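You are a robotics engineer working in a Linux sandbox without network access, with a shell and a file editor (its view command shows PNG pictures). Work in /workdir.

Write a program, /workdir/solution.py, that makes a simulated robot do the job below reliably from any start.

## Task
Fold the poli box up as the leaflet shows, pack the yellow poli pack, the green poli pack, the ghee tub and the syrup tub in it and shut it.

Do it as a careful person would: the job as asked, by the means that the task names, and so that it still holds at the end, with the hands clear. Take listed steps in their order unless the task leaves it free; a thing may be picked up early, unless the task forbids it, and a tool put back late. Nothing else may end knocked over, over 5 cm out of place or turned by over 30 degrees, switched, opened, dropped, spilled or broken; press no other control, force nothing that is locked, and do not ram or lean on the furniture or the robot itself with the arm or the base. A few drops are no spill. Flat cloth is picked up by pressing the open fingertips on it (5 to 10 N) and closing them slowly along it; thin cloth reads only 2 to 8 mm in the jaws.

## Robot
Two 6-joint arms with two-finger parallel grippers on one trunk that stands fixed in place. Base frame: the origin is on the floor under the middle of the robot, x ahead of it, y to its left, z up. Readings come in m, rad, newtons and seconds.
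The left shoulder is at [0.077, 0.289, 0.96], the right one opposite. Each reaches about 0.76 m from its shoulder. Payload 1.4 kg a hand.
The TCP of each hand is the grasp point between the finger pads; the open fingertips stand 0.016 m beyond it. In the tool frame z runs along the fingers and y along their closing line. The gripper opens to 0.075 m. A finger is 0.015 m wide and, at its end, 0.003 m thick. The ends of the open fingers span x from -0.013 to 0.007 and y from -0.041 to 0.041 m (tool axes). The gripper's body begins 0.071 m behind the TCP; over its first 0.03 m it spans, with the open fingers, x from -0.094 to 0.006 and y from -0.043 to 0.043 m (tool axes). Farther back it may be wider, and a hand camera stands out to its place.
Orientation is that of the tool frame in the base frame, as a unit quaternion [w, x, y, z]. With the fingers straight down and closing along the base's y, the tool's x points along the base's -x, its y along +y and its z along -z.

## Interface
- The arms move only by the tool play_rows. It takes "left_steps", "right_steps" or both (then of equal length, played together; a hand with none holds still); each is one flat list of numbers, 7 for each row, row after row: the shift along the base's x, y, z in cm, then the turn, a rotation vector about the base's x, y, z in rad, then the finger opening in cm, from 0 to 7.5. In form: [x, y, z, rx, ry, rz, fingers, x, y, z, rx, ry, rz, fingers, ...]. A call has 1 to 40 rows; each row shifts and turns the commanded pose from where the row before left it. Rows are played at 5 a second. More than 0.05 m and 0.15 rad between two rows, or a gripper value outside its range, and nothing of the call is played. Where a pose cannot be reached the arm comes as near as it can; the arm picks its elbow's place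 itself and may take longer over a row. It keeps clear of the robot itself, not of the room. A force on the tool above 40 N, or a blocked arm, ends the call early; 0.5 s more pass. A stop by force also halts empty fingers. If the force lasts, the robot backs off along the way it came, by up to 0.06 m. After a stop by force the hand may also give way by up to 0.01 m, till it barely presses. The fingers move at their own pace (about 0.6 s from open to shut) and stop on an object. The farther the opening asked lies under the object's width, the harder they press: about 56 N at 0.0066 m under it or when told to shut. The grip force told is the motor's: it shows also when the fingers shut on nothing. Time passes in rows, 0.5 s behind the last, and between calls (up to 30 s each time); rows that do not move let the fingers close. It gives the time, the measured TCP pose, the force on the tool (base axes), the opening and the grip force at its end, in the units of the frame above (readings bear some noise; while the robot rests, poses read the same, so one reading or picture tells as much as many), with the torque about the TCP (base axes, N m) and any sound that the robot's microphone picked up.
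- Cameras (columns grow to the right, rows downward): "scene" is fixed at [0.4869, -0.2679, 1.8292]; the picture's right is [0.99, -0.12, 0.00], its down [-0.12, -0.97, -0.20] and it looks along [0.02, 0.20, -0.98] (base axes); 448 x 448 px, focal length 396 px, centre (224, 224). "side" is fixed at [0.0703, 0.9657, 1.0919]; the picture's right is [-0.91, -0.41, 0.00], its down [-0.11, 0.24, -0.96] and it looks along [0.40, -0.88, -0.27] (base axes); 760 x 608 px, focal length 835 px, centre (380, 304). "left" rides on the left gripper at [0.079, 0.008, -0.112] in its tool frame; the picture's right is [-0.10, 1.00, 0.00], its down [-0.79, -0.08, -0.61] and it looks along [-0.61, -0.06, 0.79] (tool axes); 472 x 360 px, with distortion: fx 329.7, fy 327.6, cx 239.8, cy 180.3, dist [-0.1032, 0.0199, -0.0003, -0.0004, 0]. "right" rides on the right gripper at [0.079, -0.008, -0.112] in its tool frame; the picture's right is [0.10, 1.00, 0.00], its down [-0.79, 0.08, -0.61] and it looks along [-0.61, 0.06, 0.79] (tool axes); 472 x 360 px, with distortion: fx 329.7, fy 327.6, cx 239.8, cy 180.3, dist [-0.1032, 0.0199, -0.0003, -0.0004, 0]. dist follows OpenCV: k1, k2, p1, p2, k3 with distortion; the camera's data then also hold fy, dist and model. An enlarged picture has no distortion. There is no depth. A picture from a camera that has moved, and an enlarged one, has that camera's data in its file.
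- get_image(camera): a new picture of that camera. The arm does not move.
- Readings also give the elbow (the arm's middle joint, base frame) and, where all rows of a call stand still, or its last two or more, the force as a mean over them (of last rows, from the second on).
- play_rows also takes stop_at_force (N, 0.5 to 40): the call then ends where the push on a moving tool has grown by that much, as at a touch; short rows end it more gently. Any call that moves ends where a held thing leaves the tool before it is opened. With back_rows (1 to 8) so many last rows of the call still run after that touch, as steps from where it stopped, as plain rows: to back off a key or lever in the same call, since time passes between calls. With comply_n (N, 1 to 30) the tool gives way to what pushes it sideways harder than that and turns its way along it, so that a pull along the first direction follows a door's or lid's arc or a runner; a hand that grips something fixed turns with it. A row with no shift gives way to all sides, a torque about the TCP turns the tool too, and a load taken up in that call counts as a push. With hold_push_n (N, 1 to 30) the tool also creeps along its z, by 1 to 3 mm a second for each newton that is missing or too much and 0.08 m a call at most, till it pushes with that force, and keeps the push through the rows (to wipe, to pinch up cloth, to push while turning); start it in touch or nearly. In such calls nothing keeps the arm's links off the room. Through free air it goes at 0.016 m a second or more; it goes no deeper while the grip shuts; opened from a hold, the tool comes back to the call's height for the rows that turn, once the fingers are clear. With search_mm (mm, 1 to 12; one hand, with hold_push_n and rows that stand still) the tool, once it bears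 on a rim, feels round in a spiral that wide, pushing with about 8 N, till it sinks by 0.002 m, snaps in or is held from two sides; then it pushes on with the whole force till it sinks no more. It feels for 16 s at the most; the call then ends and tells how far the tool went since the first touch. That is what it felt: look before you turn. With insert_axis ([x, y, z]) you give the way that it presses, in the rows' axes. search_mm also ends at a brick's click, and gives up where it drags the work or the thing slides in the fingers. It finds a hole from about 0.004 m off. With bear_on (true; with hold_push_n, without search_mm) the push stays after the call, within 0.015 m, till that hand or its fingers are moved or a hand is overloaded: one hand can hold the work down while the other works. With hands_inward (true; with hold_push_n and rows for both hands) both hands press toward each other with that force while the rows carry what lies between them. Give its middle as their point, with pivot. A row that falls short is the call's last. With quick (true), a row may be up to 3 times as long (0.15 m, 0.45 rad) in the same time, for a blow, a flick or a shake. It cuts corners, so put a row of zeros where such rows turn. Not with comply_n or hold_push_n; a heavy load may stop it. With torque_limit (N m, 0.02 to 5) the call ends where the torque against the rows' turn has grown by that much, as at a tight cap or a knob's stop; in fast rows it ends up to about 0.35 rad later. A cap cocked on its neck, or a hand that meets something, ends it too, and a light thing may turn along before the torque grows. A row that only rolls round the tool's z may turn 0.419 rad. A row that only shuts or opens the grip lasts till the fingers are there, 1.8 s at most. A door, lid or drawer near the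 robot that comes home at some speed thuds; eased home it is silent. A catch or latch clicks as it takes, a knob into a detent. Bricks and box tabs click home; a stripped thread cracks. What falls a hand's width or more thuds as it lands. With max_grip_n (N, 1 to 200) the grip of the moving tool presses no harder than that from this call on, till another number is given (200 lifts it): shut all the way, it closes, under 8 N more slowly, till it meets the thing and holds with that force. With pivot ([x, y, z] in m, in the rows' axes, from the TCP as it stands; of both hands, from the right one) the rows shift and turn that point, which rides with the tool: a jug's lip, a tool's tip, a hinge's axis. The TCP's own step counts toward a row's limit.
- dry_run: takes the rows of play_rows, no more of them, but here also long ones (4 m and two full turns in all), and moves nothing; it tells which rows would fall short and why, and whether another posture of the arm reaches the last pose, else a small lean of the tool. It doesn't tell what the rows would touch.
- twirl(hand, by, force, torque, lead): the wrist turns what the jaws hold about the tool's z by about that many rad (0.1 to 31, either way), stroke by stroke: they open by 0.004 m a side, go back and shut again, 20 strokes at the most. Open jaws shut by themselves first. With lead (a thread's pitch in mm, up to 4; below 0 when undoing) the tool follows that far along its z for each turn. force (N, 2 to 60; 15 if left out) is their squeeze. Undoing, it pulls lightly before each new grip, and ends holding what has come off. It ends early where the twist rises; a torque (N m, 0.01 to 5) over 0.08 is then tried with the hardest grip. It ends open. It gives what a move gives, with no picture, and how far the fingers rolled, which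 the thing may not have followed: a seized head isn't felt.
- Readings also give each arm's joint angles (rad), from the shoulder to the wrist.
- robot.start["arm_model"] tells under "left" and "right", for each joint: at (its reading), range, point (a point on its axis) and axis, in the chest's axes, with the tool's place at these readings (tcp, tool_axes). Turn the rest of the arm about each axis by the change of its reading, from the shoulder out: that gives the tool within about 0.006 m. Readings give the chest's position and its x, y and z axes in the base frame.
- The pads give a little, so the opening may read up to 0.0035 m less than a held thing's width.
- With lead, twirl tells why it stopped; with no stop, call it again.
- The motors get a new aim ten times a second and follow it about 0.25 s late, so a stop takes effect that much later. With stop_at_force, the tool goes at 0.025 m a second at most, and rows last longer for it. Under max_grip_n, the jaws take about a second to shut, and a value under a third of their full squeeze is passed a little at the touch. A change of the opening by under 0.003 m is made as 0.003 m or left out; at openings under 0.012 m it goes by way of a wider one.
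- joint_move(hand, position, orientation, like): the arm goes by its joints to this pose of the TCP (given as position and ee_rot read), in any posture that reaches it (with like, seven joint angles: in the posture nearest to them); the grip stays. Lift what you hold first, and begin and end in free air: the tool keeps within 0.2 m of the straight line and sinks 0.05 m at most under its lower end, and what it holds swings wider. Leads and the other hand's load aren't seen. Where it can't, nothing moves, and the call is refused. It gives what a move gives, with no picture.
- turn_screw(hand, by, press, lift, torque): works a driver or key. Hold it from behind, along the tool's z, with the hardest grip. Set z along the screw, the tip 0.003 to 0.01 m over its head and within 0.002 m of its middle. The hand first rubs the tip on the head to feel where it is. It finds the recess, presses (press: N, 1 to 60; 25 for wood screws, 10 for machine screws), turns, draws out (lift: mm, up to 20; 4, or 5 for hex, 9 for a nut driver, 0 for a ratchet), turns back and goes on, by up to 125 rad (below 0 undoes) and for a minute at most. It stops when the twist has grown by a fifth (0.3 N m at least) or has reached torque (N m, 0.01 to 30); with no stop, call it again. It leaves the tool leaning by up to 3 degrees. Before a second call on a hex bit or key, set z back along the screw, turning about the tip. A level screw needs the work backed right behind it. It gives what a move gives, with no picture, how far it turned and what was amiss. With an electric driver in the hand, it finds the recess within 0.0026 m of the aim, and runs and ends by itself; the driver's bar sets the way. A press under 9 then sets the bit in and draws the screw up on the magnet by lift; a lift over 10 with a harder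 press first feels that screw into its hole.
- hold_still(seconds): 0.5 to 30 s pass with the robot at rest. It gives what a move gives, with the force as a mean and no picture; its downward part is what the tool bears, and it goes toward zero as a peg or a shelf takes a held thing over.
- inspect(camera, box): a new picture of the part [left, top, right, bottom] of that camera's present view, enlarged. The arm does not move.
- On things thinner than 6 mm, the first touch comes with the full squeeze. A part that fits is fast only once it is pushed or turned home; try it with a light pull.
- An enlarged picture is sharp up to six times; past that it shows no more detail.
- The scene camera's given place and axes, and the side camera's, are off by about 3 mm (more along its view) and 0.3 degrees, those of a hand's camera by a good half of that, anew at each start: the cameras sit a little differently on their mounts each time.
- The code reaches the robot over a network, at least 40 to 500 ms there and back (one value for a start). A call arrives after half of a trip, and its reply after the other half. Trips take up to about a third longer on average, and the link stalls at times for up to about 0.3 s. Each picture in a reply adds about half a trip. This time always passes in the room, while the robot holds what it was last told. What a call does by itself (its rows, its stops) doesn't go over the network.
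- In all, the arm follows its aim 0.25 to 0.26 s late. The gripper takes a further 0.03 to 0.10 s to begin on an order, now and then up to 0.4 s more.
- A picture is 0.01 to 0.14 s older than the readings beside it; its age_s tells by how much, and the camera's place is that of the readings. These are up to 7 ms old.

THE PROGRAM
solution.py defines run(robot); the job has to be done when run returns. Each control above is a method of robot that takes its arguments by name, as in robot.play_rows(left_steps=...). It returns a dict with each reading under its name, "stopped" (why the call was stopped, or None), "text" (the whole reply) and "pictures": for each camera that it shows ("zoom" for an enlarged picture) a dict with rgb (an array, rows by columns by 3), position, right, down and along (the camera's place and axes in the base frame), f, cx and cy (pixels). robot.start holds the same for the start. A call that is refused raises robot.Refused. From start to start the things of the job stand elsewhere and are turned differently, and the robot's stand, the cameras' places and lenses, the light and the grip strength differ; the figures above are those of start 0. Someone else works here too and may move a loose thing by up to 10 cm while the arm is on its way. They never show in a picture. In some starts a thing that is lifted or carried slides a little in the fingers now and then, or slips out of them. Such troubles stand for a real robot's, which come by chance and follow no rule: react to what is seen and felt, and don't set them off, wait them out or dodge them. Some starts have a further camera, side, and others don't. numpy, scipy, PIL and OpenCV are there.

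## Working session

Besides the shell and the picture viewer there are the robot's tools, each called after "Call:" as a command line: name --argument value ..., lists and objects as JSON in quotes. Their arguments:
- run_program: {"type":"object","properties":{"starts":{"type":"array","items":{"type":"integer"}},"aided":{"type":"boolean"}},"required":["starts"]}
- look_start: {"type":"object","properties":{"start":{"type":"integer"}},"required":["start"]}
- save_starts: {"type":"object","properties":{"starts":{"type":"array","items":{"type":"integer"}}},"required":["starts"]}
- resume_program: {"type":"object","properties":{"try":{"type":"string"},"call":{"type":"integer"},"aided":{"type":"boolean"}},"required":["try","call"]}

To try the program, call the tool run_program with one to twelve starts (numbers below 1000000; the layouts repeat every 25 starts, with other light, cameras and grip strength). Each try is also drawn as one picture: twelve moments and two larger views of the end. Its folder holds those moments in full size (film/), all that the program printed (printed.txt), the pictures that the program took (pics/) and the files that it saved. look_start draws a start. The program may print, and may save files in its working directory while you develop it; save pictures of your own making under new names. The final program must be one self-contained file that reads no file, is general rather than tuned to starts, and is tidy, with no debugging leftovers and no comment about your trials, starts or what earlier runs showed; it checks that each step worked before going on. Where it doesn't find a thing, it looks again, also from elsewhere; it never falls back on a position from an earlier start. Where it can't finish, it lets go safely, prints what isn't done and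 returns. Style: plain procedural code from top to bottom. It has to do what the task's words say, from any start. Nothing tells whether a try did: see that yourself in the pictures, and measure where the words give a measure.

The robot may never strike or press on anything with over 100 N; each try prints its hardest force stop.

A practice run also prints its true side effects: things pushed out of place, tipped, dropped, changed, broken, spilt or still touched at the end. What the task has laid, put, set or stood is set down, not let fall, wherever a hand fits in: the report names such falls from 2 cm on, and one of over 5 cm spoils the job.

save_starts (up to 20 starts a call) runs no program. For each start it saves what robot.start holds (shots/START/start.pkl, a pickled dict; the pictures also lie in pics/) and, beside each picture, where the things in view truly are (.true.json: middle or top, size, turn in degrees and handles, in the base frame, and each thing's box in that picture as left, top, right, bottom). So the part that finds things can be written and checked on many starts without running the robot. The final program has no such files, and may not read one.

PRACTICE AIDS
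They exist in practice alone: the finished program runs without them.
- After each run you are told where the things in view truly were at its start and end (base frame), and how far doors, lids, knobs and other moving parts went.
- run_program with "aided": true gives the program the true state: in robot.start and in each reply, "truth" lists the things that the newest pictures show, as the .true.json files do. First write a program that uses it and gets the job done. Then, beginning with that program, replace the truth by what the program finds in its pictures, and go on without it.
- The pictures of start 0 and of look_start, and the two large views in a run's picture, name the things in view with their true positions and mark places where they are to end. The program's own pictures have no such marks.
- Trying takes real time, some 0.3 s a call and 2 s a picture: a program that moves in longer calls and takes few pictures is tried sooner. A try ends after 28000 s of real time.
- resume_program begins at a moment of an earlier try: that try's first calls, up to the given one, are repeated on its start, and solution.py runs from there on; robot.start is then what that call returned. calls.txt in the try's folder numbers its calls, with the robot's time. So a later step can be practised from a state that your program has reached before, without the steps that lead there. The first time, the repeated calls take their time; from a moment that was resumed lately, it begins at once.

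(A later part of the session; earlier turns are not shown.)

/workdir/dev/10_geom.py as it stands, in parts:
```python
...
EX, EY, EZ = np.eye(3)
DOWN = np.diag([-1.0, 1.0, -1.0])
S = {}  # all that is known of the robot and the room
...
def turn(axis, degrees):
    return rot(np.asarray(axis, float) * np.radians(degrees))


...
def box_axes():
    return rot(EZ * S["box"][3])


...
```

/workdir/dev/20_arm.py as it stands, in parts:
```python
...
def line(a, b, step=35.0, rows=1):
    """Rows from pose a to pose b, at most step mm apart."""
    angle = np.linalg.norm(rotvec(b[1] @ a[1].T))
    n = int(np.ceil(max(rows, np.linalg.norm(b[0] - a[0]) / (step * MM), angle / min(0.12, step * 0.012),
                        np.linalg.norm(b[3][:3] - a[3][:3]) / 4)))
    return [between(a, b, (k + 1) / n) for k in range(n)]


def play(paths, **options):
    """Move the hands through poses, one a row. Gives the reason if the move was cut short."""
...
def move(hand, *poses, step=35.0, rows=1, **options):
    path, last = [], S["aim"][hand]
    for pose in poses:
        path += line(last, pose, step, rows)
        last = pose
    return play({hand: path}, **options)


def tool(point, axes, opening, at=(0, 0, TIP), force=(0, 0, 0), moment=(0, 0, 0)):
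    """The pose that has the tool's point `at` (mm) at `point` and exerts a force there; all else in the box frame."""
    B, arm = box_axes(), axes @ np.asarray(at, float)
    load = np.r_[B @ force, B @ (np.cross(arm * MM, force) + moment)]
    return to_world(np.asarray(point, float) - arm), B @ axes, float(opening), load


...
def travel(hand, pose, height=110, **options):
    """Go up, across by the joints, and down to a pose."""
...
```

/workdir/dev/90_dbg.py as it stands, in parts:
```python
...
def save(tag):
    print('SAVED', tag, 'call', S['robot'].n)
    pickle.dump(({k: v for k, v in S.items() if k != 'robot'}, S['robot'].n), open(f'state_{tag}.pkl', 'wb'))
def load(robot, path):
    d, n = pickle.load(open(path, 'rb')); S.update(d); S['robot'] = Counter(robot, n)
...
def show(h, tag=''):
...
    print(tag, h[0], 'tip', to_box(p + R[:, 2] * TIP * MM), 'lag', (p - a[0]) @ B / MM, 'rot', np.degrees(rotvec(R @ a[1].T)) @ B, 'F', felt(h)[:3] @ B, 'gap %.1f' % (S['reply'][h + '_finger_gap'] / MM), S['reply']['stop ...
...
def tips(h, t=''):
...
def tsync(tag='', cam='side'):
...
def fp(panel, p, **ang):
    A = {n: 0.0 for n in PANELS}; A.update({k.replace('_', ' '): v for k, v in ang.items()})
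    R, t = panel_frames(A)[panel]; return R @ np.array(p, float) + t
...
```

```bash
cd /workdir; cat dev/10_geom.py dev/20_arm.py
```

```text
import numpy as np
import cv2
from scipy import ndimage
from scipy.spatial.transform import Rotation

MM = 0.001
HANDS = ("left", "right")
EX, EY, EZ = np.eye(3)
DOWN = np.diag([-1.0, 1.0, -1.0])
S = {}  # all that is known of the robot and the room


class Trouble(Exception):
    """The job cannot go on."""


# ---------------------------------------------------------------- geometry

def unit(v):
    return np.asarray(v, float) / np.linalg.norm(v)


def rot(v):
    return cv2.Rodrigues(np.asarray(v, float))[0]


def turn(axis, degrees):
    return rot(np.asarray(axis, float) * np.radians(degrees))


def rotvec(R):
    return Rotation.from_matrix(R).as_rotvec()


def from_quat(q):
    return Rotation.from_quat([q[1], q[2], q[3], q[0]]).as_matrix()


# ---------------------------------------------------------------- the blank
# Box frame: X across, Y from the front wall to the lid, Z up from the table; lengths in mm.

CARD = 3.0


def mirrored(points):
    return [(-x, y) for x, y in points[::-1]]


def both_halves(points):
    return points + mirrored(points)


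SIDE = [(91.5, -94), (139.6, -94), (139.6, 94), (91.5, 94)]
FRONT_EAR = [(94.8, -93.3), (94.8, -153), (127.5, -153), (137.7, -133), (137.7, -93.3)]
BACK_EAR = [(137.7, 93.3), (137.7, 128.5), (127.5, 148.3), (94.8, 148.3), (94.8, 93.3)]
WING = [(87, 151), (95, 153), (103, 158.5), (111, 167), (119, 179.5), (127, 195), (127, 305.4), (87, 321)]
# name: parent, point on the crease, axis of folding, outline (anticlockwise)
PANELS = {
    "base": (None, (0, 0), EZ, both_halves([(91.5, -96.5), (91.5, 96.5)])),
    "left side": ("base", (-91.5, 0), EY, mirrored(SIDE)),
    "right side": ("base", (91.5, 0), -EY, SIDE),
    "left front ear": ("left side", (0, -93.3), -EX, mirrored(FRONT_EAR)),
    "right front ear": ("right side", (0, -93.3), -EX, FRONT_EAR),
    "left back ear": ("left side", (0, 93.3), EX, mirrored(BACK_EAR)),
    "right back ear": ("right side", (0, 93.3), EX, BACK_EAR),
    "front wall": ("base", (0, -96.5), -EX, both_halves([(92.9, -144.5), (92.9, -96.5)])),
    "wall top": ("front wall", (0, -144.5), -EX, both_halves([(88.6, -151.5), (89, -144.5)])),
    "inner wall": ("wall top", (0, -151.5), -EX, both_halves(
        [(32.5, -198), (34, -201), (66, -201), (67.5, -198), (85.8, -198), (88.6, -151.5)])),
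    "back wall": ("base", (0, 96.5), EX, both_halves([(91.5, 96.5), (91.5, 144.6)])),
    "lid": ("back wall", (0, 144.6), EX, both_halves([(87, 144.6), (87, 327.6)])),
    "left lid wing": ("lid", (-87, 0), EY, mirrored(WING)),
    "right lid wing": ("lid", (87, 0), -EY, WING),
    "lid flap": ("lid", (0, 327.6), EX, both_halves([(82, 327.6), (70.6, 367.5)])),
}
SLOTS = [[(x - 18.5, -92.7), (x - 18.5, -88), (x + 18.5, -88), (x + 18.5, -92.7)] for x in (-50.5, 50.5)]


def panel_frames(angles):
    """For each panel (R, t), which takes its points from the flat blank to the folded box."""
    frames = {"base": (np.eye(3), np.zeros(3))}
    for name, (parent, point, axis, _) in PANELS.items():
        if parent:
            R, t = frames[parent]
            M, p = turn(axis, angles[name]), np.array([*point, CARD / 2])
            frames[name] = (R @ M, R @ (p - M @ p) + t)
    return frames


def to_world(points, box=None):
    x, y, z, yaw = S["box"] if box is None else box
    return np.asarray(points, float) * MM @ rot(EZ * yaw).T + [x, y, z]


def to_box(points):
    return (np.asarray(points, float) - S["box"][:3]) @ box_axes() / MM


def box_axes():
    return rot(EZ * S["box"][3])


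def along_outline(outline, step):
    """Points along a polygon and the outward normals there."""
    points, normals = [], []
    outline = np.array(outline, float)
    for a, b in zip(outline, np.roll(outline, -1, 0)):
        length = np.linalg.norm(b - a)
        if length > 6:
            n = max(1, int(length / step))
            points += [a + (b - a) * (k + 0.5) / n for k in range(n)]
            normals += [np.array([b[1] - a[1], a[0] - b[0]]) / length] * n
    return np.array(points), np.array(normals)


def within(outline, points):
    shape = np.array(outline, np.float32)
    return np.array([cv2.pointPolygonTest(shape, (float(x), float(y)), False) >= 0 for x, y in points])


def flat_edges():
    """Points and normals along the cut edges of the flat blank."""
    points, normals = [], []
    for _, _, _, outline in PANELS.values():
        p, n = along_outline(outline, 4)
        free = ~np.any([within(panel[3], p + n) for panel in PANELS.values()], 0)
        points.append(p[free])
        normals.append(n[free])
    for slot in SLOTS:
        p, n = along_outline(slot, 2)
        points.append(p)
        normals.append(n)
    points, normals = np.vstack(points), np.vstack(normals)
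    return np.c_[points, np.full(len(points), CARD)], np.c_[normals, np.zeros(len(points))]


# ---------------------------------------------------------------- the arms
# A pose is (place of the TCP, tool axes, opening in mm, force and moment that the tool exerts), all as they truly are.

JOINTS = [0, 1, 3, 4, 5, 6]
TIP = 16.0  # mm from the TCP to the fingertips
UPPER_ARM, FOREARM, WRIST_LENGTH, ELBOW_OFFSET = 0.264, 0.2523, 0.074, 0.24
WRIST = np.array([-0.044, 0.0, -0.1663])  # where the last two axes meet, in the tool frame
LINK_WEIGHTS = np.array([0.0, 13.7, 9.8, 4.4, 3.9, 6.9])
STIFFNESS = np.array([80.0, 80.0, 80.0, 10.0, 10.0, 10.0])
FRICTION = np.radians(0.22)  # how far a joint trails its command
LOAD_FLEX = np.radians([0, 0.01, 0.1, 0.6, 0.6, 0])  # how far a link gives beyond its motor, per N m
NO_LOAD = np.zeros(6)
# joint offsets, joint flex per N m, shift and turn of the camera on its mount
ARM_GUESS = np.r_[np.zeros(6), np.radians([0, 0.07, 0.3, 0.7, 0.65, 0]), np.zeros(6)]
ARM_DOUBT = np.r_[np.radians([1, 1.5, 1.5, 2, 2, 3]), np.radians([1e-3, 0.04, 0.12, 0.35, 0.3, 1e-3]),
                  [0.0015] * 3, [0.003] * 3]


def forward(hand, q):
    """The tool's place and axes, and the joints' points and axes, at the joint angles q."""
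    foot, side = S["feet"][hand]
    h = np.array([np.cos(q[0]), np.sin(side * q[0]), 0.0])
    a = np.array([-h[1], h[0], 0.0])
    upper, fore, d = (np.sin(t) * h + np.cos(t) * EZ for t in (q[1], q[1] + q[2] - ELBOW_OFFSET, q[1:4].sum()))
    n = np.cos(q[1:4].sum()) * -h + np.sin(q[1:4].sum()) * EZ
    z = np.sin(q[4]) * d + side * np.cos(q[4]) * a
    y = np.sin(q[4]) * a - side * np.cos(q[4]) * d
    c, s = np.cos(q[5]), np.sin(side * q[5])
    R = np.array([-c * n + s * y, c * y + s * n, z]).T
    points = foot + np.cumsum([0 * h, 0.02 * h, UPPER_ARM * upper, FOREARM * fore, WRIST_LENGTH * d, 0 * h], 0)
    return points[5] - R @ WRIST, R, points, np.array([side * EZ, a, a, a, -side * n, side * z])


def inverse(hand, p, R):
    """Joint angles for one or many tool poses, the arm's inner points, and the room (rad) left to the joints' ends."""
    foot, side = S["feet"][hand]
    z = R[..., 2]
    wrist = p + R @ WRIST
    h = (wrist - foot) * [1, 1, 0]
    h /= np.linalg.norm(h, axis=-1, keepdims=True)
    a = np.cross(EZ, h)
    pitch = np.arctan2((z * h).sum(-1), z[..., 2]) % (2 * np.pi)
    d = np.sin(pitch)[..., None] * h + np.cos(pitch)[..., None] * EZ
    shoulder, knuckle = foot + 0.02 * h, wrist - WRIST_LENGTH * d
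    v = knuckle - shoulder
    span = np.linalg.norm(v, axis=-1)
    lean = np.arctan2((v * h).sum(-1), v[..., 2]) - np.arccos(
        np.clip((span ** 2 + UPPER_ARM ** 2 - FOREARM ** 2) / (2 * span * UPPER_ARM), -1, 1))
    bend = np.arccos(np.clip((span ** 2 - UPPER_ARM ** 2 - FOREARM ** 2) / (2 * UPPER_ARM * FOREARM), -1, 1))
    elbow = shoulder + UPPER_ARM * (np.sin(lean)[..., None] * h + np.cos(lean)[..., None] * EZ)
    n = np.cross(d, a)
    roll = np.arctan2((R[..., 1] * n).sum(-1), -(R[..., 0] * n).sum(-1))
    q = np.stack([side * np.arctan2(h[..., 1], h[..., 0]), lean, bend + ELBOW_OFFSET, pitch - lean - bend - ELBOW_OFFSET,
                  np.pi / 2 - side * np.arcsin(np.clip((z * a).sum(-1), -1, 1)), side * roll], -1)
    room = np.minimum(q - S["ranges"][hand][:, 0], S["ranges"][hand][:, 1] - q).min(-1)
    return q, (shoulder, elbow, knuckle, wrist), np.minimum(room, (UPPER_ARM + FOREARM - span) * 8)


def jacobian(hand, q):
    p, _, points, axes = forward(hand, q)
    return np.c_[np.cross(axes, p - points), axes]


def joint_errors(hand, q, load=NO_LOAD, cal=None):
    """By how much the joints truly stand beyond their readings."""
    cal = S["cal"][hand] if cal is None else cal
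    p, R, points, axes = forward(hand, q)
    centres = np.vstack([(points[:4] + points[1:5]) / 2, points[5] + np.outer([0.035, 0.065], R[:, 2])])
    moments = np.cumsum((centres * LINK_WEIGHTS[:, None])[::-1], 0)[::-1]
    weights = np.cumsum(LINK_WEIGHTS[::-1])[::-1]
    torques = (np.cross(moments - points * weights[:, None], -EZ) * axes).sum(1)
    return cal[:6] + cal[6:12] * torques - LOAD_FLEX * (np.c_[np.cross(axes, p - points), axes] @ load)


def joints(hand, reply=None):
    return np.array((reply or S["reply"])[hand + "_joint angles"])[JOINTS]


def read_pose(hand):
    return np.array(S["reply"][hand + "_position"]), from_quat(S["reply"][hand + "_ee_rot"])


def gap(hand):
    return S["reply"][hand + "_finger_gap"] / MM


def felt(hand):
    """The force and moment that the tool exerts, from how far the joints stay behind their commands."""
    q = joints(hand)
    J = jacobian(hand, q)
    torques = STIFFNESS * (inverse(hand, *S["sent"][hand])[0] - q - S["lead"][hand])
    scale = np.diag([1, 1, 1, 0.05, 0.05, 0.05]) * 20
    A = J @ scale / (STIFFNESS * FRICTION)[:, None]
    return scale @ np.linalg.solve(A.T @ A + np.eye(6), A.T @ (torques / (STIFFNESS * FRICTION)))


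def true_pose(hand):
    q = joints(hand)
    return (*forward(hand, q + joint_errors(hand, q, felt(hand)))[:2], gap(hand), NO_LOAD)


def rebase(hand):
    """Take up the robot's own view that the hand is commanded to where it stands."""
    S["sent"][hand], S["lead"][hand] = read_pose(hand), np.zeros(6)
    S["aim"][hand] = true_pose(hand)


def begin(robot):
    start = robot.start
    S.update(robot=robot, reply=start, feet={}, ranges={}, cal={}, aim={}, sent={}, lead={})
    for hand in HANDS:
        model = start["arm_model"][hand]
        S["feet"][hand] = np.add(start["chest position"], [*model["point"][0][:2], 0]), model["axis"][0][2]
        S["ranges"][hand] = np.array(model["range"])[JOINTS]
        S["cal"][hand] = ARM_GUESS.copy()
        rebase(hand)


def between(a, b, s):
    """The pose at the fraction s of the way from a to b."""
    return a[0] + (b[0] - a[0]) * s, rot(rotvec(b[1] @ a[1].T) * s) @ a[1], a[2] + (b[2] - a[2]) * s, a[3] + (b[3] - a[3]) * s


def line(a, b, step=35.0, rows=1):
    """Rows from pose a to pose b, at most step mm apart."""
    angle = np.linalg.norm(rotvec(b[1] @ a[1].T))
    n = int(np.ceil(max(rows, np.linalg.norm(b[0] - a[0]) / (step * MM), angle / min(0.12, step * 0.012),
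                        np.linalg.norm(b[3][:3] - a[3][:3]) / 4)))
    return [between(a, b, (k + 1) / n) for k in range(n)]


def play(paths, **options):
    """Move the hands through poses, one a row. Gives the reason if the move was cut short."""
    count = max(len(path) for path in paths.values())
    for first in range(0, count, 40):
        steps = {}
        for hand, path in paths.items():
            (p0, R0), flat = S["sent"][hand], []
            q = inverse(hand, *S["aim"][hand][:2])[0]
            for k in range(first, min(first + 40, count)):
                p, R, opening, load = S["aim"][hand] = path[min(k, len(path) - 1)]
                before, q = q, inverse(hand, p, R)[0]
                S["lead"][hand] = np.clip(S["lead"][hand] + 2 * (q - before), -FRICTION, FRICTION)
                command = q - joint_errors(hand, q, load) + jacobian(hand, q) @ load / STIFFNESS + S["lead"][hand]
                command = np.clip(command, S["ranges"][hand][:, 0] + [0, 0, 0.3, 0, 0, 0], S["ranges"][hand][:, 1])
                p, R = forward(hand, command)[:2]
                shift, spin = p - p0, rotvec(R @ R0.T)
                shift *= min(1.0, 0.049 / (np.linalg.norm(shift) + 1e-9))
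                spin *= min(1.0, 0.148 / (np.linalg.norm(spin) + 1e-9))
                flat += [*(shift * 100), *spin, np.clip(opening / 10, 0, 7.5)]
                p0, R0 = p0 + shift, rot(spin) @ R0
            S["sent"][hand] = p0, R0
            steps[hand + "_steps"] = [float(v) for v in flat]
        S["reply"] = S["robot"].play_rows(**steps, **options)
        text = S["reply"]["text"]
        short = [hand for hand in paths if S["reply"]["stopped"] or hand + " hand out of reach" in text]
        for hand in short:
            opening = S["aim"][hand][2]
            rebase(hand)
            S["aim"][hand] = (*S["aim"][hand][:2], opening, NO_LOAD)
        if short:
            print("short:", [l[-150:] for l in text.splitlines() if "reach" in l or "stopped" in l])
            return S["reply"]["stopped"] or "out of reach"
    return None


def move(hand, *poses, step=35.0, rows=1, **options):
    path, last = [], S["aim"][hand]
    for pose in poses:
        path += line(last, pose, step, rows)
        last = pose
    return play({hand: path}, **options)


def tool(point, axes, opening, at=(0, 0, TIP), force=(0, 0, 0), moment=(0, 0, 0)):
    """The pose that has the tool's point `at` (mm) at `point` and exerts a force there; all else in the box frame."""
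    B, arm = box_axes(), axes @ np.asarray(at, float)
    load = np.r_[B @ force, B @ (np.cross(arm * MM, force) + moment)]
    return to_world(np.asarray(point, float) - arm), B @ axes, float(opening), load


def heading(hand, p):
    v = p - S["feet"][hand][0]
    return np.degrees(np.arctan2(v[1], v[0]))


def pose_at(hand, q, opening):
    return (*forward(hand, q)[:2], opening, NO_LOAD)


def swing(hand, q0, q1, opening):
    """Rows that turn the joints evenly from q0 to q1."""
    way = np.linalg.norm(forward(hand, q0)[0] - forward(hand, q1)[0])
    n = int(np.ceil(max(way / 0.03, np.abs(q1 - q0).sum() / 0.16, np.abs(q1 - q0).max() / 0.1, 1)))
    return [pose_at(hand, q0 + (q1 - q0) * (k + 1) / n, opening) for k in range(n)]


def raised(pose, height):
    return pose[0] + EZ * max(0.0, TABLE + height * MM - pose[0][2]), pose[1], pose[2], NO_LOAD


def travel(hand, pose, height=110, **options):
    """Go up, across by the joints, and down to a pose."""
    start = S["aim"][hand]
    q0, q1 = (np.clip(inverse(hand, *raised(a, height)[:2])[0], *S["ranges"][hand].T) for a in (start, pose))
    if inverse(hand, *pose[:2])[2] < 0:
        print("unreachable", hand, inverse(hand, *pose[:2])[::2])
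    path = line(start, pose_at(hand, q0, start[2])) + swing(hand, q0, q1, pose[2])
    return play({hand: path + line(path[-1], pose, 25)}, **options)


def park(hand):
    """Lift the hand and put it out of the way."""
    travel(hand, pose_at(hand, np.array([-0.35, 0.1, 1.55, 1.3, np.pi / 2, 0.0]), S["aim"][hand][2]), 160)
```

```bash
cd /workdir; cat dev/30_see.py dev/40_cal.py dev/50_fold.py dev/90_dbg.py; cat tmp/env.py; cat dev/build.sh
```

```text
# ---------------------------------------------------------------- pictures

def camera_of(picture):
    cam = dict(picture)
    cam["position"] = np.array(picture["position"], float)
    cam["axes"] = Rotation.from_matrix(np.array([picture[k] for k in ("right", "down", "along")], float).T).as_matrix()
    return cam


def moved(cam, M, t):
    return dict(cam, position=M @ cam["position"] + t, axes=M @ cam["axes"])


def nudged(cam, v):
    """The camera shifted and turned by v, in its own axes."""
    return dict(cam, position=cam["position"] + cam["axes"] @ v[:3], axes=cam["axes"] @ rot(v[3:]))


def project(cam, points):
    """Pixel indices of points; those far outside the view land outside the picture."""
    d = (points - cam["position"]) @ cam["axes"]
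    depth = np.maximum(d[..., 2], 0.005)
    x, y = d[..., 0] / depth, d[..., 1] / depth
    if cam.get("dist") is not None:
        r2 = np.minimum(x * x + y * y, 1.6)
        gain = 1 + cam["dist"][0] * r2 + cam["dist"][1] * r2 * r2
        x, y = x * gain, y * gain
    return np.stack([cam["f"] * x + cam["cx"] - 0.5, cam.get("fy", cam["f"]) * y + cam["cy"] - 0.5], -1)


def sample(image, uv):
    return ndimage.map_coordinates(image, [uv[..., 1], uv[..., 0]], order=1)


def gripper_parts(opening):
    """Corners (tool frame, mm) of convex pieces that make up the gripper."""
    parts = []
    for s in (-1, 1):
        g = opening / 2
        parts.append([(x, s * (g + y), z) for x, y, z in (
            (-8, 0, 16), (6, 0, 16), (-8, 3, 16), (6, 3, 16), (-56, 0, -37), (-56, 16, -37),
            (8, 0, -71), (8, 26, -71), (-94, 0, -71), (-94, 26, -71), (-94, 0, -58), (-94, 26, -58))])
    parts.append([(x, y, z) for x in (-94, 8) for y in (-52, 52) for z in (-71, -100)])
    return [np.array(part, float) for part in parts]


def paint(mask, cam, corners):
    """Mark what a convex thing covers in a picture."""
    points = np.vstack([np.linspace(a, b, 4) for a in corners for b in corners])
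    points = points[(points - cam["position"]) @ cam["axes"][:, 2] > 0.012]
    if len(points) > 2:
        hull = cv2.convexHull(np.clip(project(cam, points), -3000, 3000).astype(np.int32))
        cv2.fillConvexPoly(mask, hull, 1)


def hand_picture(hand):
    """A picture of a hand's camera, placed by the readings, with its own fingers masked."""
    cam = camera_of(S["robot"].get_image(camera=hand)["pictures"][hand])
    p, R = read_pose(hand)
    mask = np.zeros(cam["rgb"].shape[:2], np.uint8)
    for part in gripper_parts(gap(hand)):
        paint(mask, cam, p + part * MM @ R.T)
    cam.update(hand=hand, q=joints(hand), tool=(p, R), hidden=cv2.dilate(mask, np.ones((15, 15))) > 0)
    return cam


def corrected(cam, cal=None):
    """A camera put where it truly is."""
    if "hand" in cam:
        cal = S["cal"][cam["hand"]] if cal is None else cal
        p0, R0 = cam["tool"]
        p1, R1 = forward(cam["hand"], cam["q"] + joint_errors(cam["hand"], cam["q"], cal=cal))[:2]
        return nudged(moved(cam, R1 @ R0.T, p1 - R1 @ R0.T @ p0), cal[12:])
    return nudged(cam, S["cal"]["scene"] if cal is None else cal)


def scene_picture(points=None):
    """A picture of the scene camera, enlarged to the given points."""
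    if points is None:
        cam = camera_of(S["robot"].get_image(camera="scene")["pictures"]["scene"])
    else:
        uv = project(S["scene"], points)
        size = S["scene"]["rgb"].shape[0]
        half = int(np.clip((uv.max(0) - uv.min(0)).max() / 2 + 6, size / 12, size / 2))
        u, v = np.clip((uv.max(0) + uv.min(0)) / 2, half, size - half).astype(int).tolist()
        reply = S["robot"].inspect(camera="scene", box=[u - half, v - half, u + half, v + half])
        cam = camera_of(reply["pictures"]["zoom"])
    cam["hidden"] = np.zeros(cam["rgb"].shape[:2], bool)
    return cam


def slopes(cam, blur=0.8):
    """The gradient of the logarithm of the blue channel, in which card stands out against wood."""
    gy, gx = np.gradient(ndimage.gaussian_filter(np.log(cam["rgb"][..., 2].astype(np.float32) + 20), blur))
    gx[cam["hidden"]] = gy[cam["hidden"]] = 0
    return gx, gy


PLAN = (0.0, -0.8, 0.003, 334, 534)  # the table plan: x and y of its corner, m a cell, cells along x and y


def plan_points(z):
    x, y = np.meshgrid(np.arange(PLAN[3]), np.arange(PLAN[4]), indexing="ij")
    return np.stack([PLAN[0] + x * PLAN[2], PLAN[1] + y * PLAN[2], np.full(x.shape, z)], -1)


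def plan_view(cam, z):
    """The picture laid on the level plane at height z."""
    uv = project(cam, plan_points(z)).astype(np.float32)
    return cv2.remap(np.ascontiguousarray(cam["rgb"]), uv[..., 0], uv[..., 1], cv2.INTER_LINEAR).astype(np.float32)


def find_blank(cam, table):
    """Search the whole table for the flat blank's outline. Gives its pose and how well it fits."""
    view = plan_view(cam, table + CARD * MM)
    pale = ndimage.gaussian_filter(np.log((view[..., 2] + 8) / (view[..., 0] + 8)) + 0.4 * np.log(view[..., 1] + 8), 0.7)
    dark = ndimage.binary_dilation(view.max(2) < 40, iterations=1)
    gx, gy = np.gradient(pale)
    weight = ~dark / np.sqrt(gx ** 2 + gy ** 2 + 0.04 ** 2)
    gx, gy = (np.pad(g * weight, 140).astype(np.float32) for g in (gx, gy))
    points, normals = flat_edges()
    best = (-1.0, None)
    for degrees in np.arange(-180, 180, 2.0):
        M = turn(EZ, degrees)
        cells, n = np.round(points @ M.T * MM / PLAN[2]).astype(int) + 140, normals @ M.T
        score = 0
        for g, k in ((gx, 0), (gy, 1)):
            kernel = np.zeros((281, 281), np.float32)
            np.add.at(kernel, (cells[:, 0], cells[:, 1]), -n[:, k])
            score = score + cv2.matchTemplate(g, kernel, cv2.TM_CCORR)
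        i, j = np.unravel_index(score.argmax(), score.shape)
        if score[i, j] > best[0]:
            best = score[i, j], np.array([PLAN[0] + i * PLAN[2], PLAN[1] + j * PLAN[2], table, np.radians(degrees)])
    return best[1], best[0] / len(points)


# ---------------------------------------------------------------- calibration on the flat blank

def edge_normals(cam, points, normals):
    """Pixels of edge points, and the unit normals of the edges in the picture."""
    uv = project(cam, points)
    out = project(cam, points + normals * MM) - uv
    tangent = project(cam, points + np.cross(normals, EZ) * MM) - uv
    across = np.c_[tangent[:, 1], -tangent[:, 0]]
    across *= np.sign((across * out).sum(1))[:, None] / (np.linalg.norm(across, axis=1)[:, None] + 1e-9)
    return uv, across


def fit_blank(cam, reach, doubt):
    """Turn and shift a camera till the flat blank's edges fall on those in its picture.

    Gives the camera, the information matrix of its pose and the number of edge points that were found.
    """
    points, normals = S["flat edges"]
    points, normals = to_world(points), normals @ box_axes().T
    d = (points - cam["position"]) @ cam["axes"]
    seen = (d[:, 2] > 0.03) & (np.linalg.norm(d, axis=1) < 1.5 * d[:, 2])
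    points, normals = points[seen], normals[seen]
    gx, gy = slopes(cam)
    wide_x, wide_y = slopes(cam, 1.7)
    size = np.array(gx.shape[::-1])
    uv, across = edge_normals(cam, points, normals)
    centre, span = np.array([cam["cx"], cam["cy"]]), np.arange(-reach, reach + 1, 2)
    shifts = np.stack(np.meshgrid(span, span), -1).reshape(-1, 2)
    best = (-1e9, 0.0, (0, 0))
    for roll in np.radians(np.arange(-(reach // 6), reach // 6 + 1)) * ("hand" in cam):
        px = np.round((uv - centre) @ rot(EZ * roll)[:2, :2].T + centre + shifts[:, None]).astype(int)
        inside = ((px >= 0) & (px < size)).all(-1)
        px[~inside] = 0
        fall = -(wide_x[px[..., 1], px[..., 0]] * across[:, 0] + wide_y[px[..., 1], px[..., 0]] * across[:, 1])
        score = (np.clip(fall, -0.02, 0.04) * inside).sum(1)
        best = max(best, (score.max(), roll, tuple(shifts[score.argmax()])))
    v = np.array([0, 0, 0, best[2][1] / cam["f"], -best[2][0] / cam["f"], -best[1]])
    prior = np.diag(np.asarray(doubt) ** -2.0)
    for width in (8, 6, 4, 3, 2, 2):
        uv, across = edge_normals(nudged(cam, v), points, normals)
        offsets = np.arange(-width, width + 0.1, 0.25)
        probe = uv[:, None] + offsets[:, None] * across[:, None]
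        fall = -(sample(gx, probe) * across[:, :1] + sample(gy, probe) * across[:, 1:])
        peak = fall.argmax(1)
        found = (fall.max(1) > 0.025) & (peak > 0) & (peak < len(offsets) - 1)
        J = np.stack([((project(nudged(cam, v + e * 1e-4), points) - uv) * across).sum(1) / 1e-4 for e in np.eye(6)], 1)
        step = np.zeros(6)
        for _ in range(5):
            weight = found / (1 + ((offsets[peak] - J @ step) / (width / 4)) ** 2)
            information = J.T @ (J * weight[:, None])
            step = np.linalg.solve(information + prior, J.T @ (weight * offsets[peak]) - prior @ v)
        v += step
    return nudged(cam, v), information, int((weight > 0.4).sum())


def in_box_frame(cam, box):
    R = rot(EZ * box[3])
    return R.T @ (cam["position"] - box[:3]), R.T @ cam["axes"]


def sight_blank(cam, reach):
    """Measure where a camera stands to the blank, and keep that for the calibration."""
    fitted, information, count = fit_blank(corrected(cam), reach, [0.01] * 3 + [0.06] * 3)
    if count < 50:
        return False
    slack = np.diag(np.array([0.0005] * 3 + [0.0018] * 3) ** 2) * ("hand" in cam)
    spread = np.linalg.inv(information + np.eye(6) * 1e-3) + slack
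    bare = {k: cam[k] for k in ("position", "axes", "hand", "q", "tool") if k in cam}
    S["sights"].append((bare, in_box_frame(fitted, S["box"]), np.linalg.cholesky(np.linalg.inv(spread)).T))
    return True


def solve_calibration():
    """The errors of the arms and cameras and the blank's pose that explain all sights best."""
    slots = {"left": np.arange(18), "right": np.arange(18, 36), "scene": np.arange(36, 42)}
    guess = np.r_[ARM_GUESS, ARM_GUESS, np.zeros(6), S["box"][:2], TABLE, S["box"][3]]
    doubt = np.r_[ARM_DOUBT, ARM_DOUBT, 0.003, 0.003, 0.006, [0.005] * 3, 0.1, 0.1, 0.002, 0.5]
    x = np.r_[S["cal"]["left"], S["cal"]["right"], S["cal"]["scene"], S["box"]]

    def miss(x, cam, seen, scale):
        p, R = in_box_frame(corrected(cam, x[slots[cam.get("hand", "scene")]]), x[42:])
        return scale @ np.r_[seen[1].T @ (p - seen[0]), rotvec(seen[1].T @ R)]

    for _ in range(3):
        A, b = np.diag(doubt ** -2.0), (guess - x) / doubt ** 2
        for sight in S["sights"]:
            r, J = miss(x, *sight), np.zeros((6, len(x)))
            for k in np.r_[slots[sight[0].get("hand", "scene")], 42:46]:
                J[:, k] = (miss(x + np.eye(len(x))[k] * 1e-5, *sight) - r) / 1e-5
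            weight = 1 / (1 + r @ r / 60)
            A, b = A + weight * J.T @ J, b - weight * J.T @ r
        x = x + np.linalg.solve(A, b)
    S["cal"].update({name: x[index] for name, index in slots.items()})
    S["box"] = x[42:]
    return [float(np.linalg.norm(miss(x, *sight))) for sight in S["sights"]]


TABLE = 0.74
CAMERA = np.array([79.0, 0.0, -112.0])


def calibrate(hand, count):
    """Look at the blank from poses that differ in all joints."""
    rng, poses = np.random.default_rng(0), []
    for _ in range(1500):
        target = to_world([rng.uniform(-90, 90), rng.uniform(-130, 60), 0])
        R = (turn(EZ, heading(hand, target)) @ turn(EY, rng.uniform(-50, 15)) @ turn(EX, rng.uniform(-35, 35))
             @ turn(EZ, rng.uniform(-90, 90)) @ DOWN)
        look = R @ unit([-0.4, 0, 0.9])
        eye = target - look * rng.uniform(0.21, 0.30)
        p = eye - R @ CAMERA * MM
        if look[2] > -0.7 or eye[0] < 0.23 or p[0] < 0.25 or p[2] < TABLE + 0.085:
            continue
        q, _, room = inverse(hand, p, R)
        if room > 0.05 and abs(q[5]) < 1.7 and abs(q[3]) < 1.4 and q[2] > 0.45:
            poses.append((q, p, R))
        if len(poses) == 50:
            break
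    chosen = poses[:1]
    while len(chosen) < min(count, len(poses)):
        chosen.append(max(poses, key=lambda a: min(np.linalg.norm((a[0] - b[0]) * [2, 2, 1, 2, 2, 1]) for b in chosen)))
    for k, (q, p, R) in enumerate(sorted(chosen, key=lambda a: a[0][5])):
        travel(hand, (p, R, 75.0, NO_LOAD), 130 if k == 0 else 0)
        if sight_blank(hand_picture(hand), 36 if k < 2 else 18):
            misses = solve_calibration()
    print(hand, np.round(misses, 1))


# ---------------------------------------------------------------- folding

def crease_tool(name, along, flip, lean=0.0):
    """Gives a function for poses over a panel's crease, placed by the inner fingertip."""
    _, point, axis, _ = PANELS[name]
    out = np.cross(EZ, axis)
    upright = turn(out, lean) @ np.array([np.cross(flip * out, -EZ), flip * out, -EZ]).T
    origin = np.array([*point, 0.0]) + np.abs(axis) * along

    def pose(inset, height, tilt, width, opening, press=0.0, spread=0.0):
        moment = -axis * spread * width * MM
        return tool(origin - out * inset + EZ * height, turn(axis, tilt) @ upright, opening, (0, -flip * width / 2, TIP),
                    -EZ * (press + spread), moment)
    return pose

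import pickle, time
np.set_printoptions(precision=1, suppress=True, linewidth=200)
LOG = []
def dump(): pickle.dump(LOG, open('log.pkl', 'wb'))
class Counter:
    def __init__(s, r, n=0): s.r = r; s.n = n; s.start = getattr(r, "start", None); s.Refused = getattr(r, "Refused", None)
    def __getattr__(s, k):
        def f(**kw):
            s.n += 1
            s.last = getattr(s.r, k)(**kw)
            if k == 'play_rows' and not s.last['stopped'] and 'out of reach' not in s.last['text']:
                for h in HANDS:
                    LOG.append((h, s.n, h + '_steps' in kw, S['sent'][h], S['lead'][h], S['aim'][h], joints(h, s.last), s.last[h + '_position'], s.last[h + '_ee_rot'], s.last[h + '_wrist_force'], s.last[h + '_moment']))
            return s.last
        return f
def save(tag):
    print('SAVED', tag, 'call', S['robot'].n)
    pickle.dump(({k: v for k, v in S.items() if k != 'robot'}, S['robot'].n), open(f'state_{tag}.pkl', 'wb'))
def load(robot, path):
    d, n = pickle.load(open(path, 'rb')); S.update(d); S['robot'] = Counter(robot, n)
SHORT = lambda n: ''.join(w[0] for w in n.split()[2:]).upper()
def angles(tag='', cam='scene'):
    if cam == 'scene': scene_picture(to_world([[-150, -200, 0], [150, -200, 0], [-150, 200, 0], [150, 200, 0]])); r = S['robot'].last
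    elif cam == 'side': r = side()
    else: r = S['robot'].get_image(camera=cam)
    T = r.get('truth', [])
    b = [t for t in T if t['name'] == 'poli box']
    print(tag, '#%d' % S['robot'].n, ' '.join(f"{SHORT(t['name'])}={t['now']:.0f}" for t in T if 'now' in t and abs(t['now']) > .6), [(to_box(t['centre']).round(), round(t['yaw'] - np.degrees(S['box'][3]), 1), t['tilt']) for t in b])
def side(at=(0, 0, 40), size=0.3):
    c = camera_of(S['side']); P = to_world(at); u = project(c, P); s = size / 2 * c['f'] / ((P - c['position']) @ c['axes'][:, 2])
    H, W = c['rgb'].shape[:2]; s = min(s, H / 2 - 1); u = np.clip(u, s, [W - s, H - s])
    return S['robot'].inspect(camera='side', box=[int(u[0] - s), int(u[1] - s), int(u[0] + s), int(u[1] + s)])
def show(h, tag=''):
    p, R = true_pose(h)[:2]; a = S['aim'][h]; B = box_axes()
    print(tag, h[0], 'tip', to_box(p + R[:, 2] * TIP * MM), 'lag', (p - a[0]) @ B / MM, 'rot', np.degrees(rotvec(R @ a[1].T)) @ B, 'F', felt(h)[:3] @ B, 'gap %.1f' % (S['reply'][h + '_finger_gap'] / MM), S['reply']['stopped'] or '', [l for l in S['reply']['text'].split('\n') if 'sound' in l or 'click' in l or 'short' in l] or '')
def setup(robot):
    begin(Counter(robot)); S['side'] = robot.start['pictures'].get('side')
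    S['flat edges'] = flat_edges(); S['sights'] = []; S['cal']['scene'] = np.zeros(6)
    for h in HANDS: park(h)
    S['scene'] = scene_picture()
    S['box'], score = find_blank(S['scene'], TABLE)
    sight_blank(scene_picture(to_world([[-150, -210, 0], [150, -210, 0], [-150, 370, 0], [150, 370, 0]])), 12)
    solve_calibration()
    for h in HANDS:
        calibrate(h, 6); park(h)
    print(S['box'] * [1000, 1000, 1000, 57.296], score)
    for h in HANDS: c = S['cal'][h]; print(h, np.degrees(c[:12]), c[12:15] * 1000)
    save('cal')
def tips(h, t=''):
    p, R = true_pose(h)[:2]; g = S['reply'][h + '_finger_gap'] / MM
    print(t, 'tips', to_box(p + R @ [0, -g / 2, 16] * MM), to_box(p + R @ [0, g / 2, 16] * MM), 'F', felt(h)[:3] @ box_axes(), 'gap %.1f grip %.1f' % (g, S['reply'][h + '_finger_force']), S['reply']['stopped'] or '')
def truth(cam='scene'):
    if cam == 'scene': scene_picture(to_world([[-150, -200, 0], [150, -200, 0], [-150, 200, 0], [150, 200, 0]])); r = S['robot'].last
    elif cam == 'side': r = side()
    else: r = S['robot'].get_image(camera=cam)
    return r.get('truth', [])
def tsync(tag='', cam='side'):
    T = truth(cam); b = [t for t in T if t['name'] == 'poli box']
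    if b:
        v = np.r_[b[0]['centre'][:2], 0, np.radians(b[0]['yaw'])]
        if 'toff' not in S: S['toff'] = S['box'] - v
        old = S['box'].copy(); S['box'] = v + S['toff']
        d = (S['box'] - old) * [1000, 1000, 1000, 57.3]
    print(tag, '#%d' % S['robot'].n, ' '.join(f"{SHORT(t['name'])}={t['now']:.0f}" for t in T if 'now' in t and abs(t['now']) > .6), ('moved', d[[0, 1, 3]].round().tolist(), 'tilt', b[0]['tilt']) if b and (np.abs(d).max() > 1.1 or b[0]['tilt']) else '')
    return {t['name'][9:]: t['now'] for t in T if 'now' in t}
def fp(panel, p, **ang):
    A = {n: 0.0 for n in PANELS}; A.update({k.replace('_', ' '): v for k, v in ang.items()})
    R, t = panel_frames(A)[panel]; return R @ np.array(p, float) + t
def check(h, poses, tag=''):
    r = [inverse(h, *p[:2])[2] for p in poses]
    if min(r) < 0.02: print('ROOM', tag, h, np.round(r, 2).tolist())
import pickle,sys,glob,json,time,os
os.chdir('/workdir'); sys.path.insert(0,'tmp')
for f in sorted(glob.glob('dev/[1-9]?_*.py')): exec(compile(open(f).read(),f,'exec'))
class Fake:
    def __init__(s,i): s.start=pickle.load(open(f'shots/{i}/start.pkl','rb'))
def things(i): return json.load(open(glob.glob(f'shots/{i}/pics/*scene.true.json')[0]))['things']
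def true_box(i):
    b=[t for t in things(i) if t['name']=='poli box'][0]; return np.array([*b['centre'][:2],.74,np.radians(b['yaw'])])
#!/bin/bash
# usage: dev/build.sh  (experiment on stdin)
cd /workdir; cat dev/[1-9]?_*.py > solution.py; cat >> solution.py; python3 -m py_compile solution.py
```

```bash
cd /workdir; sed -n '/^def run/,$p' runs/026_start0/solution.py; ls runs; ls start0/pics
```

```text
def run(robot):
    load(robot,'/workdir/runs/020_start0/state_cal.pkl')
    h='left'; tsync(); Y=20
    A=turn(EY,-30)@DOWN
    H=lambda z,f=(0,0,0): tool((-35,Y,z+3.5),A,0,force=f)
    def W(a,N,T=0,lean=0,r=48.1,dz=0,down=0,g=75):
        B=turn(EY,-lean)@turn(EZ,-90)@DOWN; M=turn(EY,-a)
        return tool(fp('right side',(91.5+r,Y,dz),right_side=a),B,g,(0,g/2,16),M@np.array([-N,0,T])-EZ*down)
    def both(*ws,step=4):
        L=[];R=[]; a=S['aim'][h]; b=S['aim']['right']
        for w in ws:
            f=w[3][:3]@box_axes(); hp=H(3,(-f[0],0,-14)); l=line(a,w,step,2); L+=l; R+=line(b,hp,100,len(l))[:len(l)]; a=w; b=R[-1]
        return play({h:L,'right':R})
    travel('right',H(12)); move('right',H(3),H(3,(0,0,-14)),step=4); show('right'); tsync()
    for N,lean,follow in ((6,-4,0),(6,-4,1),(9,-4,0),(9,-4,1)):
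        travel(h,W(0,0,0,lean,56,10),60)
        both(W(0,0,0,lean,56),W(0,0,0,lean,55,0,3),W(0,2,0,lean,48,0,3),W(0,N,0,lean,48,0,3)); tips(h,'push'); tsync()
        both(W(0,N,2,lean),W(8,N,2.5,lean+8*follow),W(16,N,3,lean+16*follow),step=3); tips(h,16); r=tsync()
        if r.get('right side',0)>8:
            both(W(24,N,3,lean+16*follow),W(35,N*.8,3.5,lean+16*follow),W(50,N*.5,4,lean+16*follow),step=3); tips(h,50); r=tsync()
            both(W(50,0,0,lean+16*follow),W(20,0,0,0,60)); r=tsync('rest'); break
        both(W(16,0,0,lean,40,10),W(0,0,0,lean,56,25)); tsync('rest')
    show('right'); save('s'); dump()
003_start9
004_start4
005_start0
006_start0
006_start21
007_start0
008_start0
009_start0
010_start0
011_start0
012_start0
013_start0
014_start0
015_start0
016_start0
017_start0
018_start0
019_start0
020_start0
021_start0
022_start0
023_start0
024_start0
025_start0
026_start0
027_start0
000_left.json
000_left.png
000_right.json
000_right.png
000_scene.json
000_scene.png
000_side.json
000_side.png
```

View /workdir/start0/pics/000_scene.png

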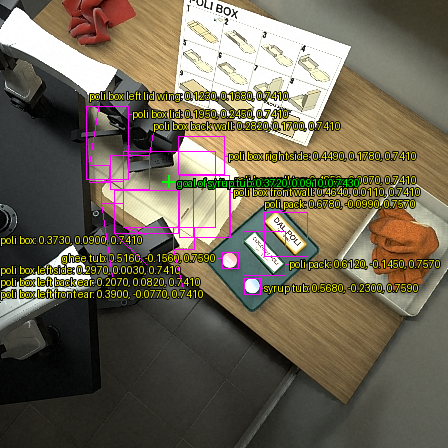

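View /workdir/start0/pics/000_side.png

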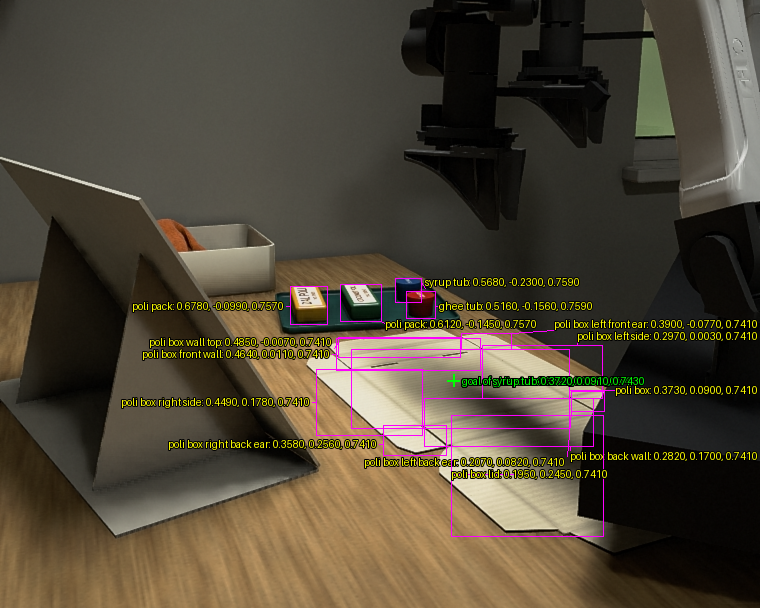

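```bash
cd /workdir; cat > /tmp/e.py <<'EOF'
def run(robot):
    load(robot,'/workdir/runs/020_start0/state_cal.pkl')
    h='left'; tsync(); Y=20
    A=turn(EY,-30)@DOWN
    H=lambda z,f=(0,0,0): tool((-35,Y,z+3.5),A,0,force=f)
    def W(a,N,T=0,lean=0,r=48.1,dz=0,down=0,g=75):
        B=turn(EY,-lean)@turn(EZ,-90)@DOWN; M=turn(EY,-a)
        return tool(fp('right side',(91.5+r,Y,dz),right_side=a),B,g,(0,g/2,16),M@np.array([-N,0,T])-EZ*down)
    def both(*ws,step=4,rows=2):
        L=[];R=[]; a=S['aim'][h]; b=S['aim']['right']
        for w in ws:
            f=w[3][:3]@box_axes(); hp=H(3,(-f[0]*.7,0,-14)); l=line(a,w,step,rows); L+=l; R+=line(b,hp,100,len(l))[:len(l)]; a=w; b=R[-1]
        return play({h:L,'right':R})
    travel('right',H(12)); move('right',H(3),H(3,(0,0,-14)),step=4); show('right'); tsync()
    for N,lean,follow in ((12,-3,0),(12,0,1),(15,-3,0.5)):
        travel(h,W(0,0,0,lean,56,10),60)
        both(W(0,0,0,lean,56),W(0,0,0,lean,55,0,4),W(0,2,0,lean,48,0,4),W(0,N,0,lean,48,0,4)); tips(h,'push')
        both(W(0,N,0,lean),W(6,N,2.5,lean+6*follow),W(13,N,4,lean+13*follow),W(22,N,4.5,lean+22*follow),W(30,N,5,lean+22*follow),step=10,rows=1); tips(h,30); r=tsync()
        if r.get('right side',0)>12:
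            both(W(30,4,4,lean+22*follow),W(20,0,0,0,56),W(10,0,0,0,60)); r=tsync('rest'); break
        both(W(30,0,0,lean,40,10),W(0,0,0,lean,56,25)); r=tsync('rest')
        if r.get('right side',0)>4: break
    show('right'); save('s'); dump()
EOF
dev/build.sh < /tmp/e.py
```

```text
(no output)
```

Call:
resume_program --try "020_start0" --call 30 --aided true

```text
start 0: the program ran to its end; ended at 126 s after 10 calls; force stops 0; side effects: poli box is still touched; picture: runs/028_start0/film.png
truly, at the start (base frame, m): poli box middle [0.373, 0.09, 0.741], turned 49.0 degrees; poli pack middle [0.678, -0.099, 0.757], turned -55.0 degrees; poli box inside top [0.372, 0.091, 0.743], turned 49.0 degrees; poli pack middle [0.612, -0.145, 0.757], turned -55.0 degrees; ghee tub middle [0.516, -0.156, 0.759], turned -55.0 degrees; syrup tub middle [0.568, -0.23, 0.759], turned -55.0 degrees; poli box back wall middle [0.282, 0.17, 0.741], turned to -0.0 degrees (shut 90.0, open 0.0); poli box left side middle [0.297, 0.003, 0.741], turned to 0.0 degrees (shut 90.0, open 0.0); poli box left back ear middle [0.207, 0.082, 0.741], turned to 0.0 degrees (shut 90.0, open 0.0); poli box right side middle [0.449, 0.178, 0.741], turned to 0.0 degrees (shut 90.0, open 0.0); poli box right back ear middle [0.358, 0.256, 0.741], turned to 0.0 degrees (shut 90.0, open 0.0); poli box front wall middle [0.464, 0.011, 0.741], turned to -0.0 degrees (shut 90.0, open 0.0); poli box left front ear middle [0.39, -0.077, 0.741], turned to -0.0 degrees (shut 90.0, open 0.0); poli box lid middle [0.195, 0.245, 0.741], turned to 0.0 degrees (shut 90.0, open 0.0); poli box wall top middle [0.485, -0.007, 0.741], turned to -0.0 degrees (shut 90.0, open 0.0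); poli box left lid wing middle [0.123, 0.168, 0.741], turned to 0.0 degrees (shut 90.0, open 0.0)
truly, at the end (base frame, m): poli box middle [0.373, 0.09, 0.741], turned 49.0 degrees; poli pack middle [0.678, -0.099, 0.757], turned -55.0 degrees; poli box inside top [0.372, 0.091, 0.743], turned 49.0 degrees; poli pack middle [0.612, -0.145, 0.757], turned -55.0 degrees; ghee tub middle [0.516, -0.156, 0.759], turned -55.0 degrees; syrup tub middle [0.568, -0.23, 0.759], turned -55.0 degrees; poli box right side middle [0.449, 0.177, 0.743], turned to 3.1 degrees (shut 90.0, open 0.0); poli box left side middle [0.297, 0.003, 0.742], turned to 0.1 degrees (shut 90.0, open 0.0); poli box right back ear middle [0.358, 0.256, 0.743], turned to 0.0 degrees (shut 90.0, open 0.0); poli box back wall middle [0.282, 0.169, 0.741], turned to 0.1 degrees (shut 90.0, open 0.0); poli box left back ear middle [0.207, 0.082, 0.742], turned to 0.0 degrees (shut 90.0, open 0.0); poli box right front ear middle [0.541, 0.097, 0.743], turned to -0.0 degrees (shut 90.0, open 0.0); poli box front wall middle [0.464, 0.011, 0.742], turned to 0.0 degrees (shut 90.0, open 0.0); poli box left front ear middle [0.39, -0.077, 0.742], turned to -0.0 degrees (shut 90.0, open 0.0); poli box wall top middle [0.485, -0.007, 0.742], turned to -0.0 degrees (shut 90.0, open 0.0); poli box inner wall middle [0.505, -0.025, 0.742], turned to -0.0 degrees (shut 90.0, open 0.0)
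truly, parts that move: poli box back wall turns from 90 (shut) to 0 (open) degrees: -0 at the start, -0 to 0.1 on the way, 0.1 at the end; poli box left side turns from 90 (shut) to 0 (open) degrees: 0 at the start, 0 to 0.1 on the way, 0.1 at the end; poli box left back ear turns from 90 (shut) to 0 (open) degrees: 0 at the start, 0 to 0 on the way, 0 at the end; poli box right side turns from 90 (shut) to 0 (open) degrees: 0 at the start, 0 to 17.7 on the way, 3.1 at the end; poli box right back ear turns from 90 (shut) to 0 (open) degrees: 0 at the start, 0 to 0 on the way, 0 at the end; poli box front wall turns from 90 (shut) to 0 (open) degrees: -0 at the start, -0 to -0 on the way, 0 at the end; poli box left front ear turns from 90 (shut) to 0 (open) degrees: -0 at the start, -0 to -0 on the way, -0 at the end; poli box lid turns from 90 (shut) to 0 (open) degrees: 0 at the start, 0 to 0 on the way, 0 at the end
 #31  
 r tip [-35.2  23.3   6.8] lag [-0.3  3.2  0.3] rot [ 0.5 -0.3  0. ] F [  2.7  -0.6 -14.1] gap 0.0  
 #34  
push tips [63.8 15.7  5.3] [138.8  15.7   1.1] F [-12.2   1.4  -4.4] gap 75.1 grip 0.1 
30 tips [61.5 14.6 20.7] [136.5  14.6  16.7] F [-14.9   2.8   1.8] gap 75.1 grip 0.0 
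 #38 RS=18 
rest #40 RS=3 
 r tip [-35.7  23.2   6.6] lag [-0.7  3.1  0.1] rot [0.4 0.1 0. ] F [  0.4  -0.9 -14.2] gap 0.0  
SAVED s call 40
```

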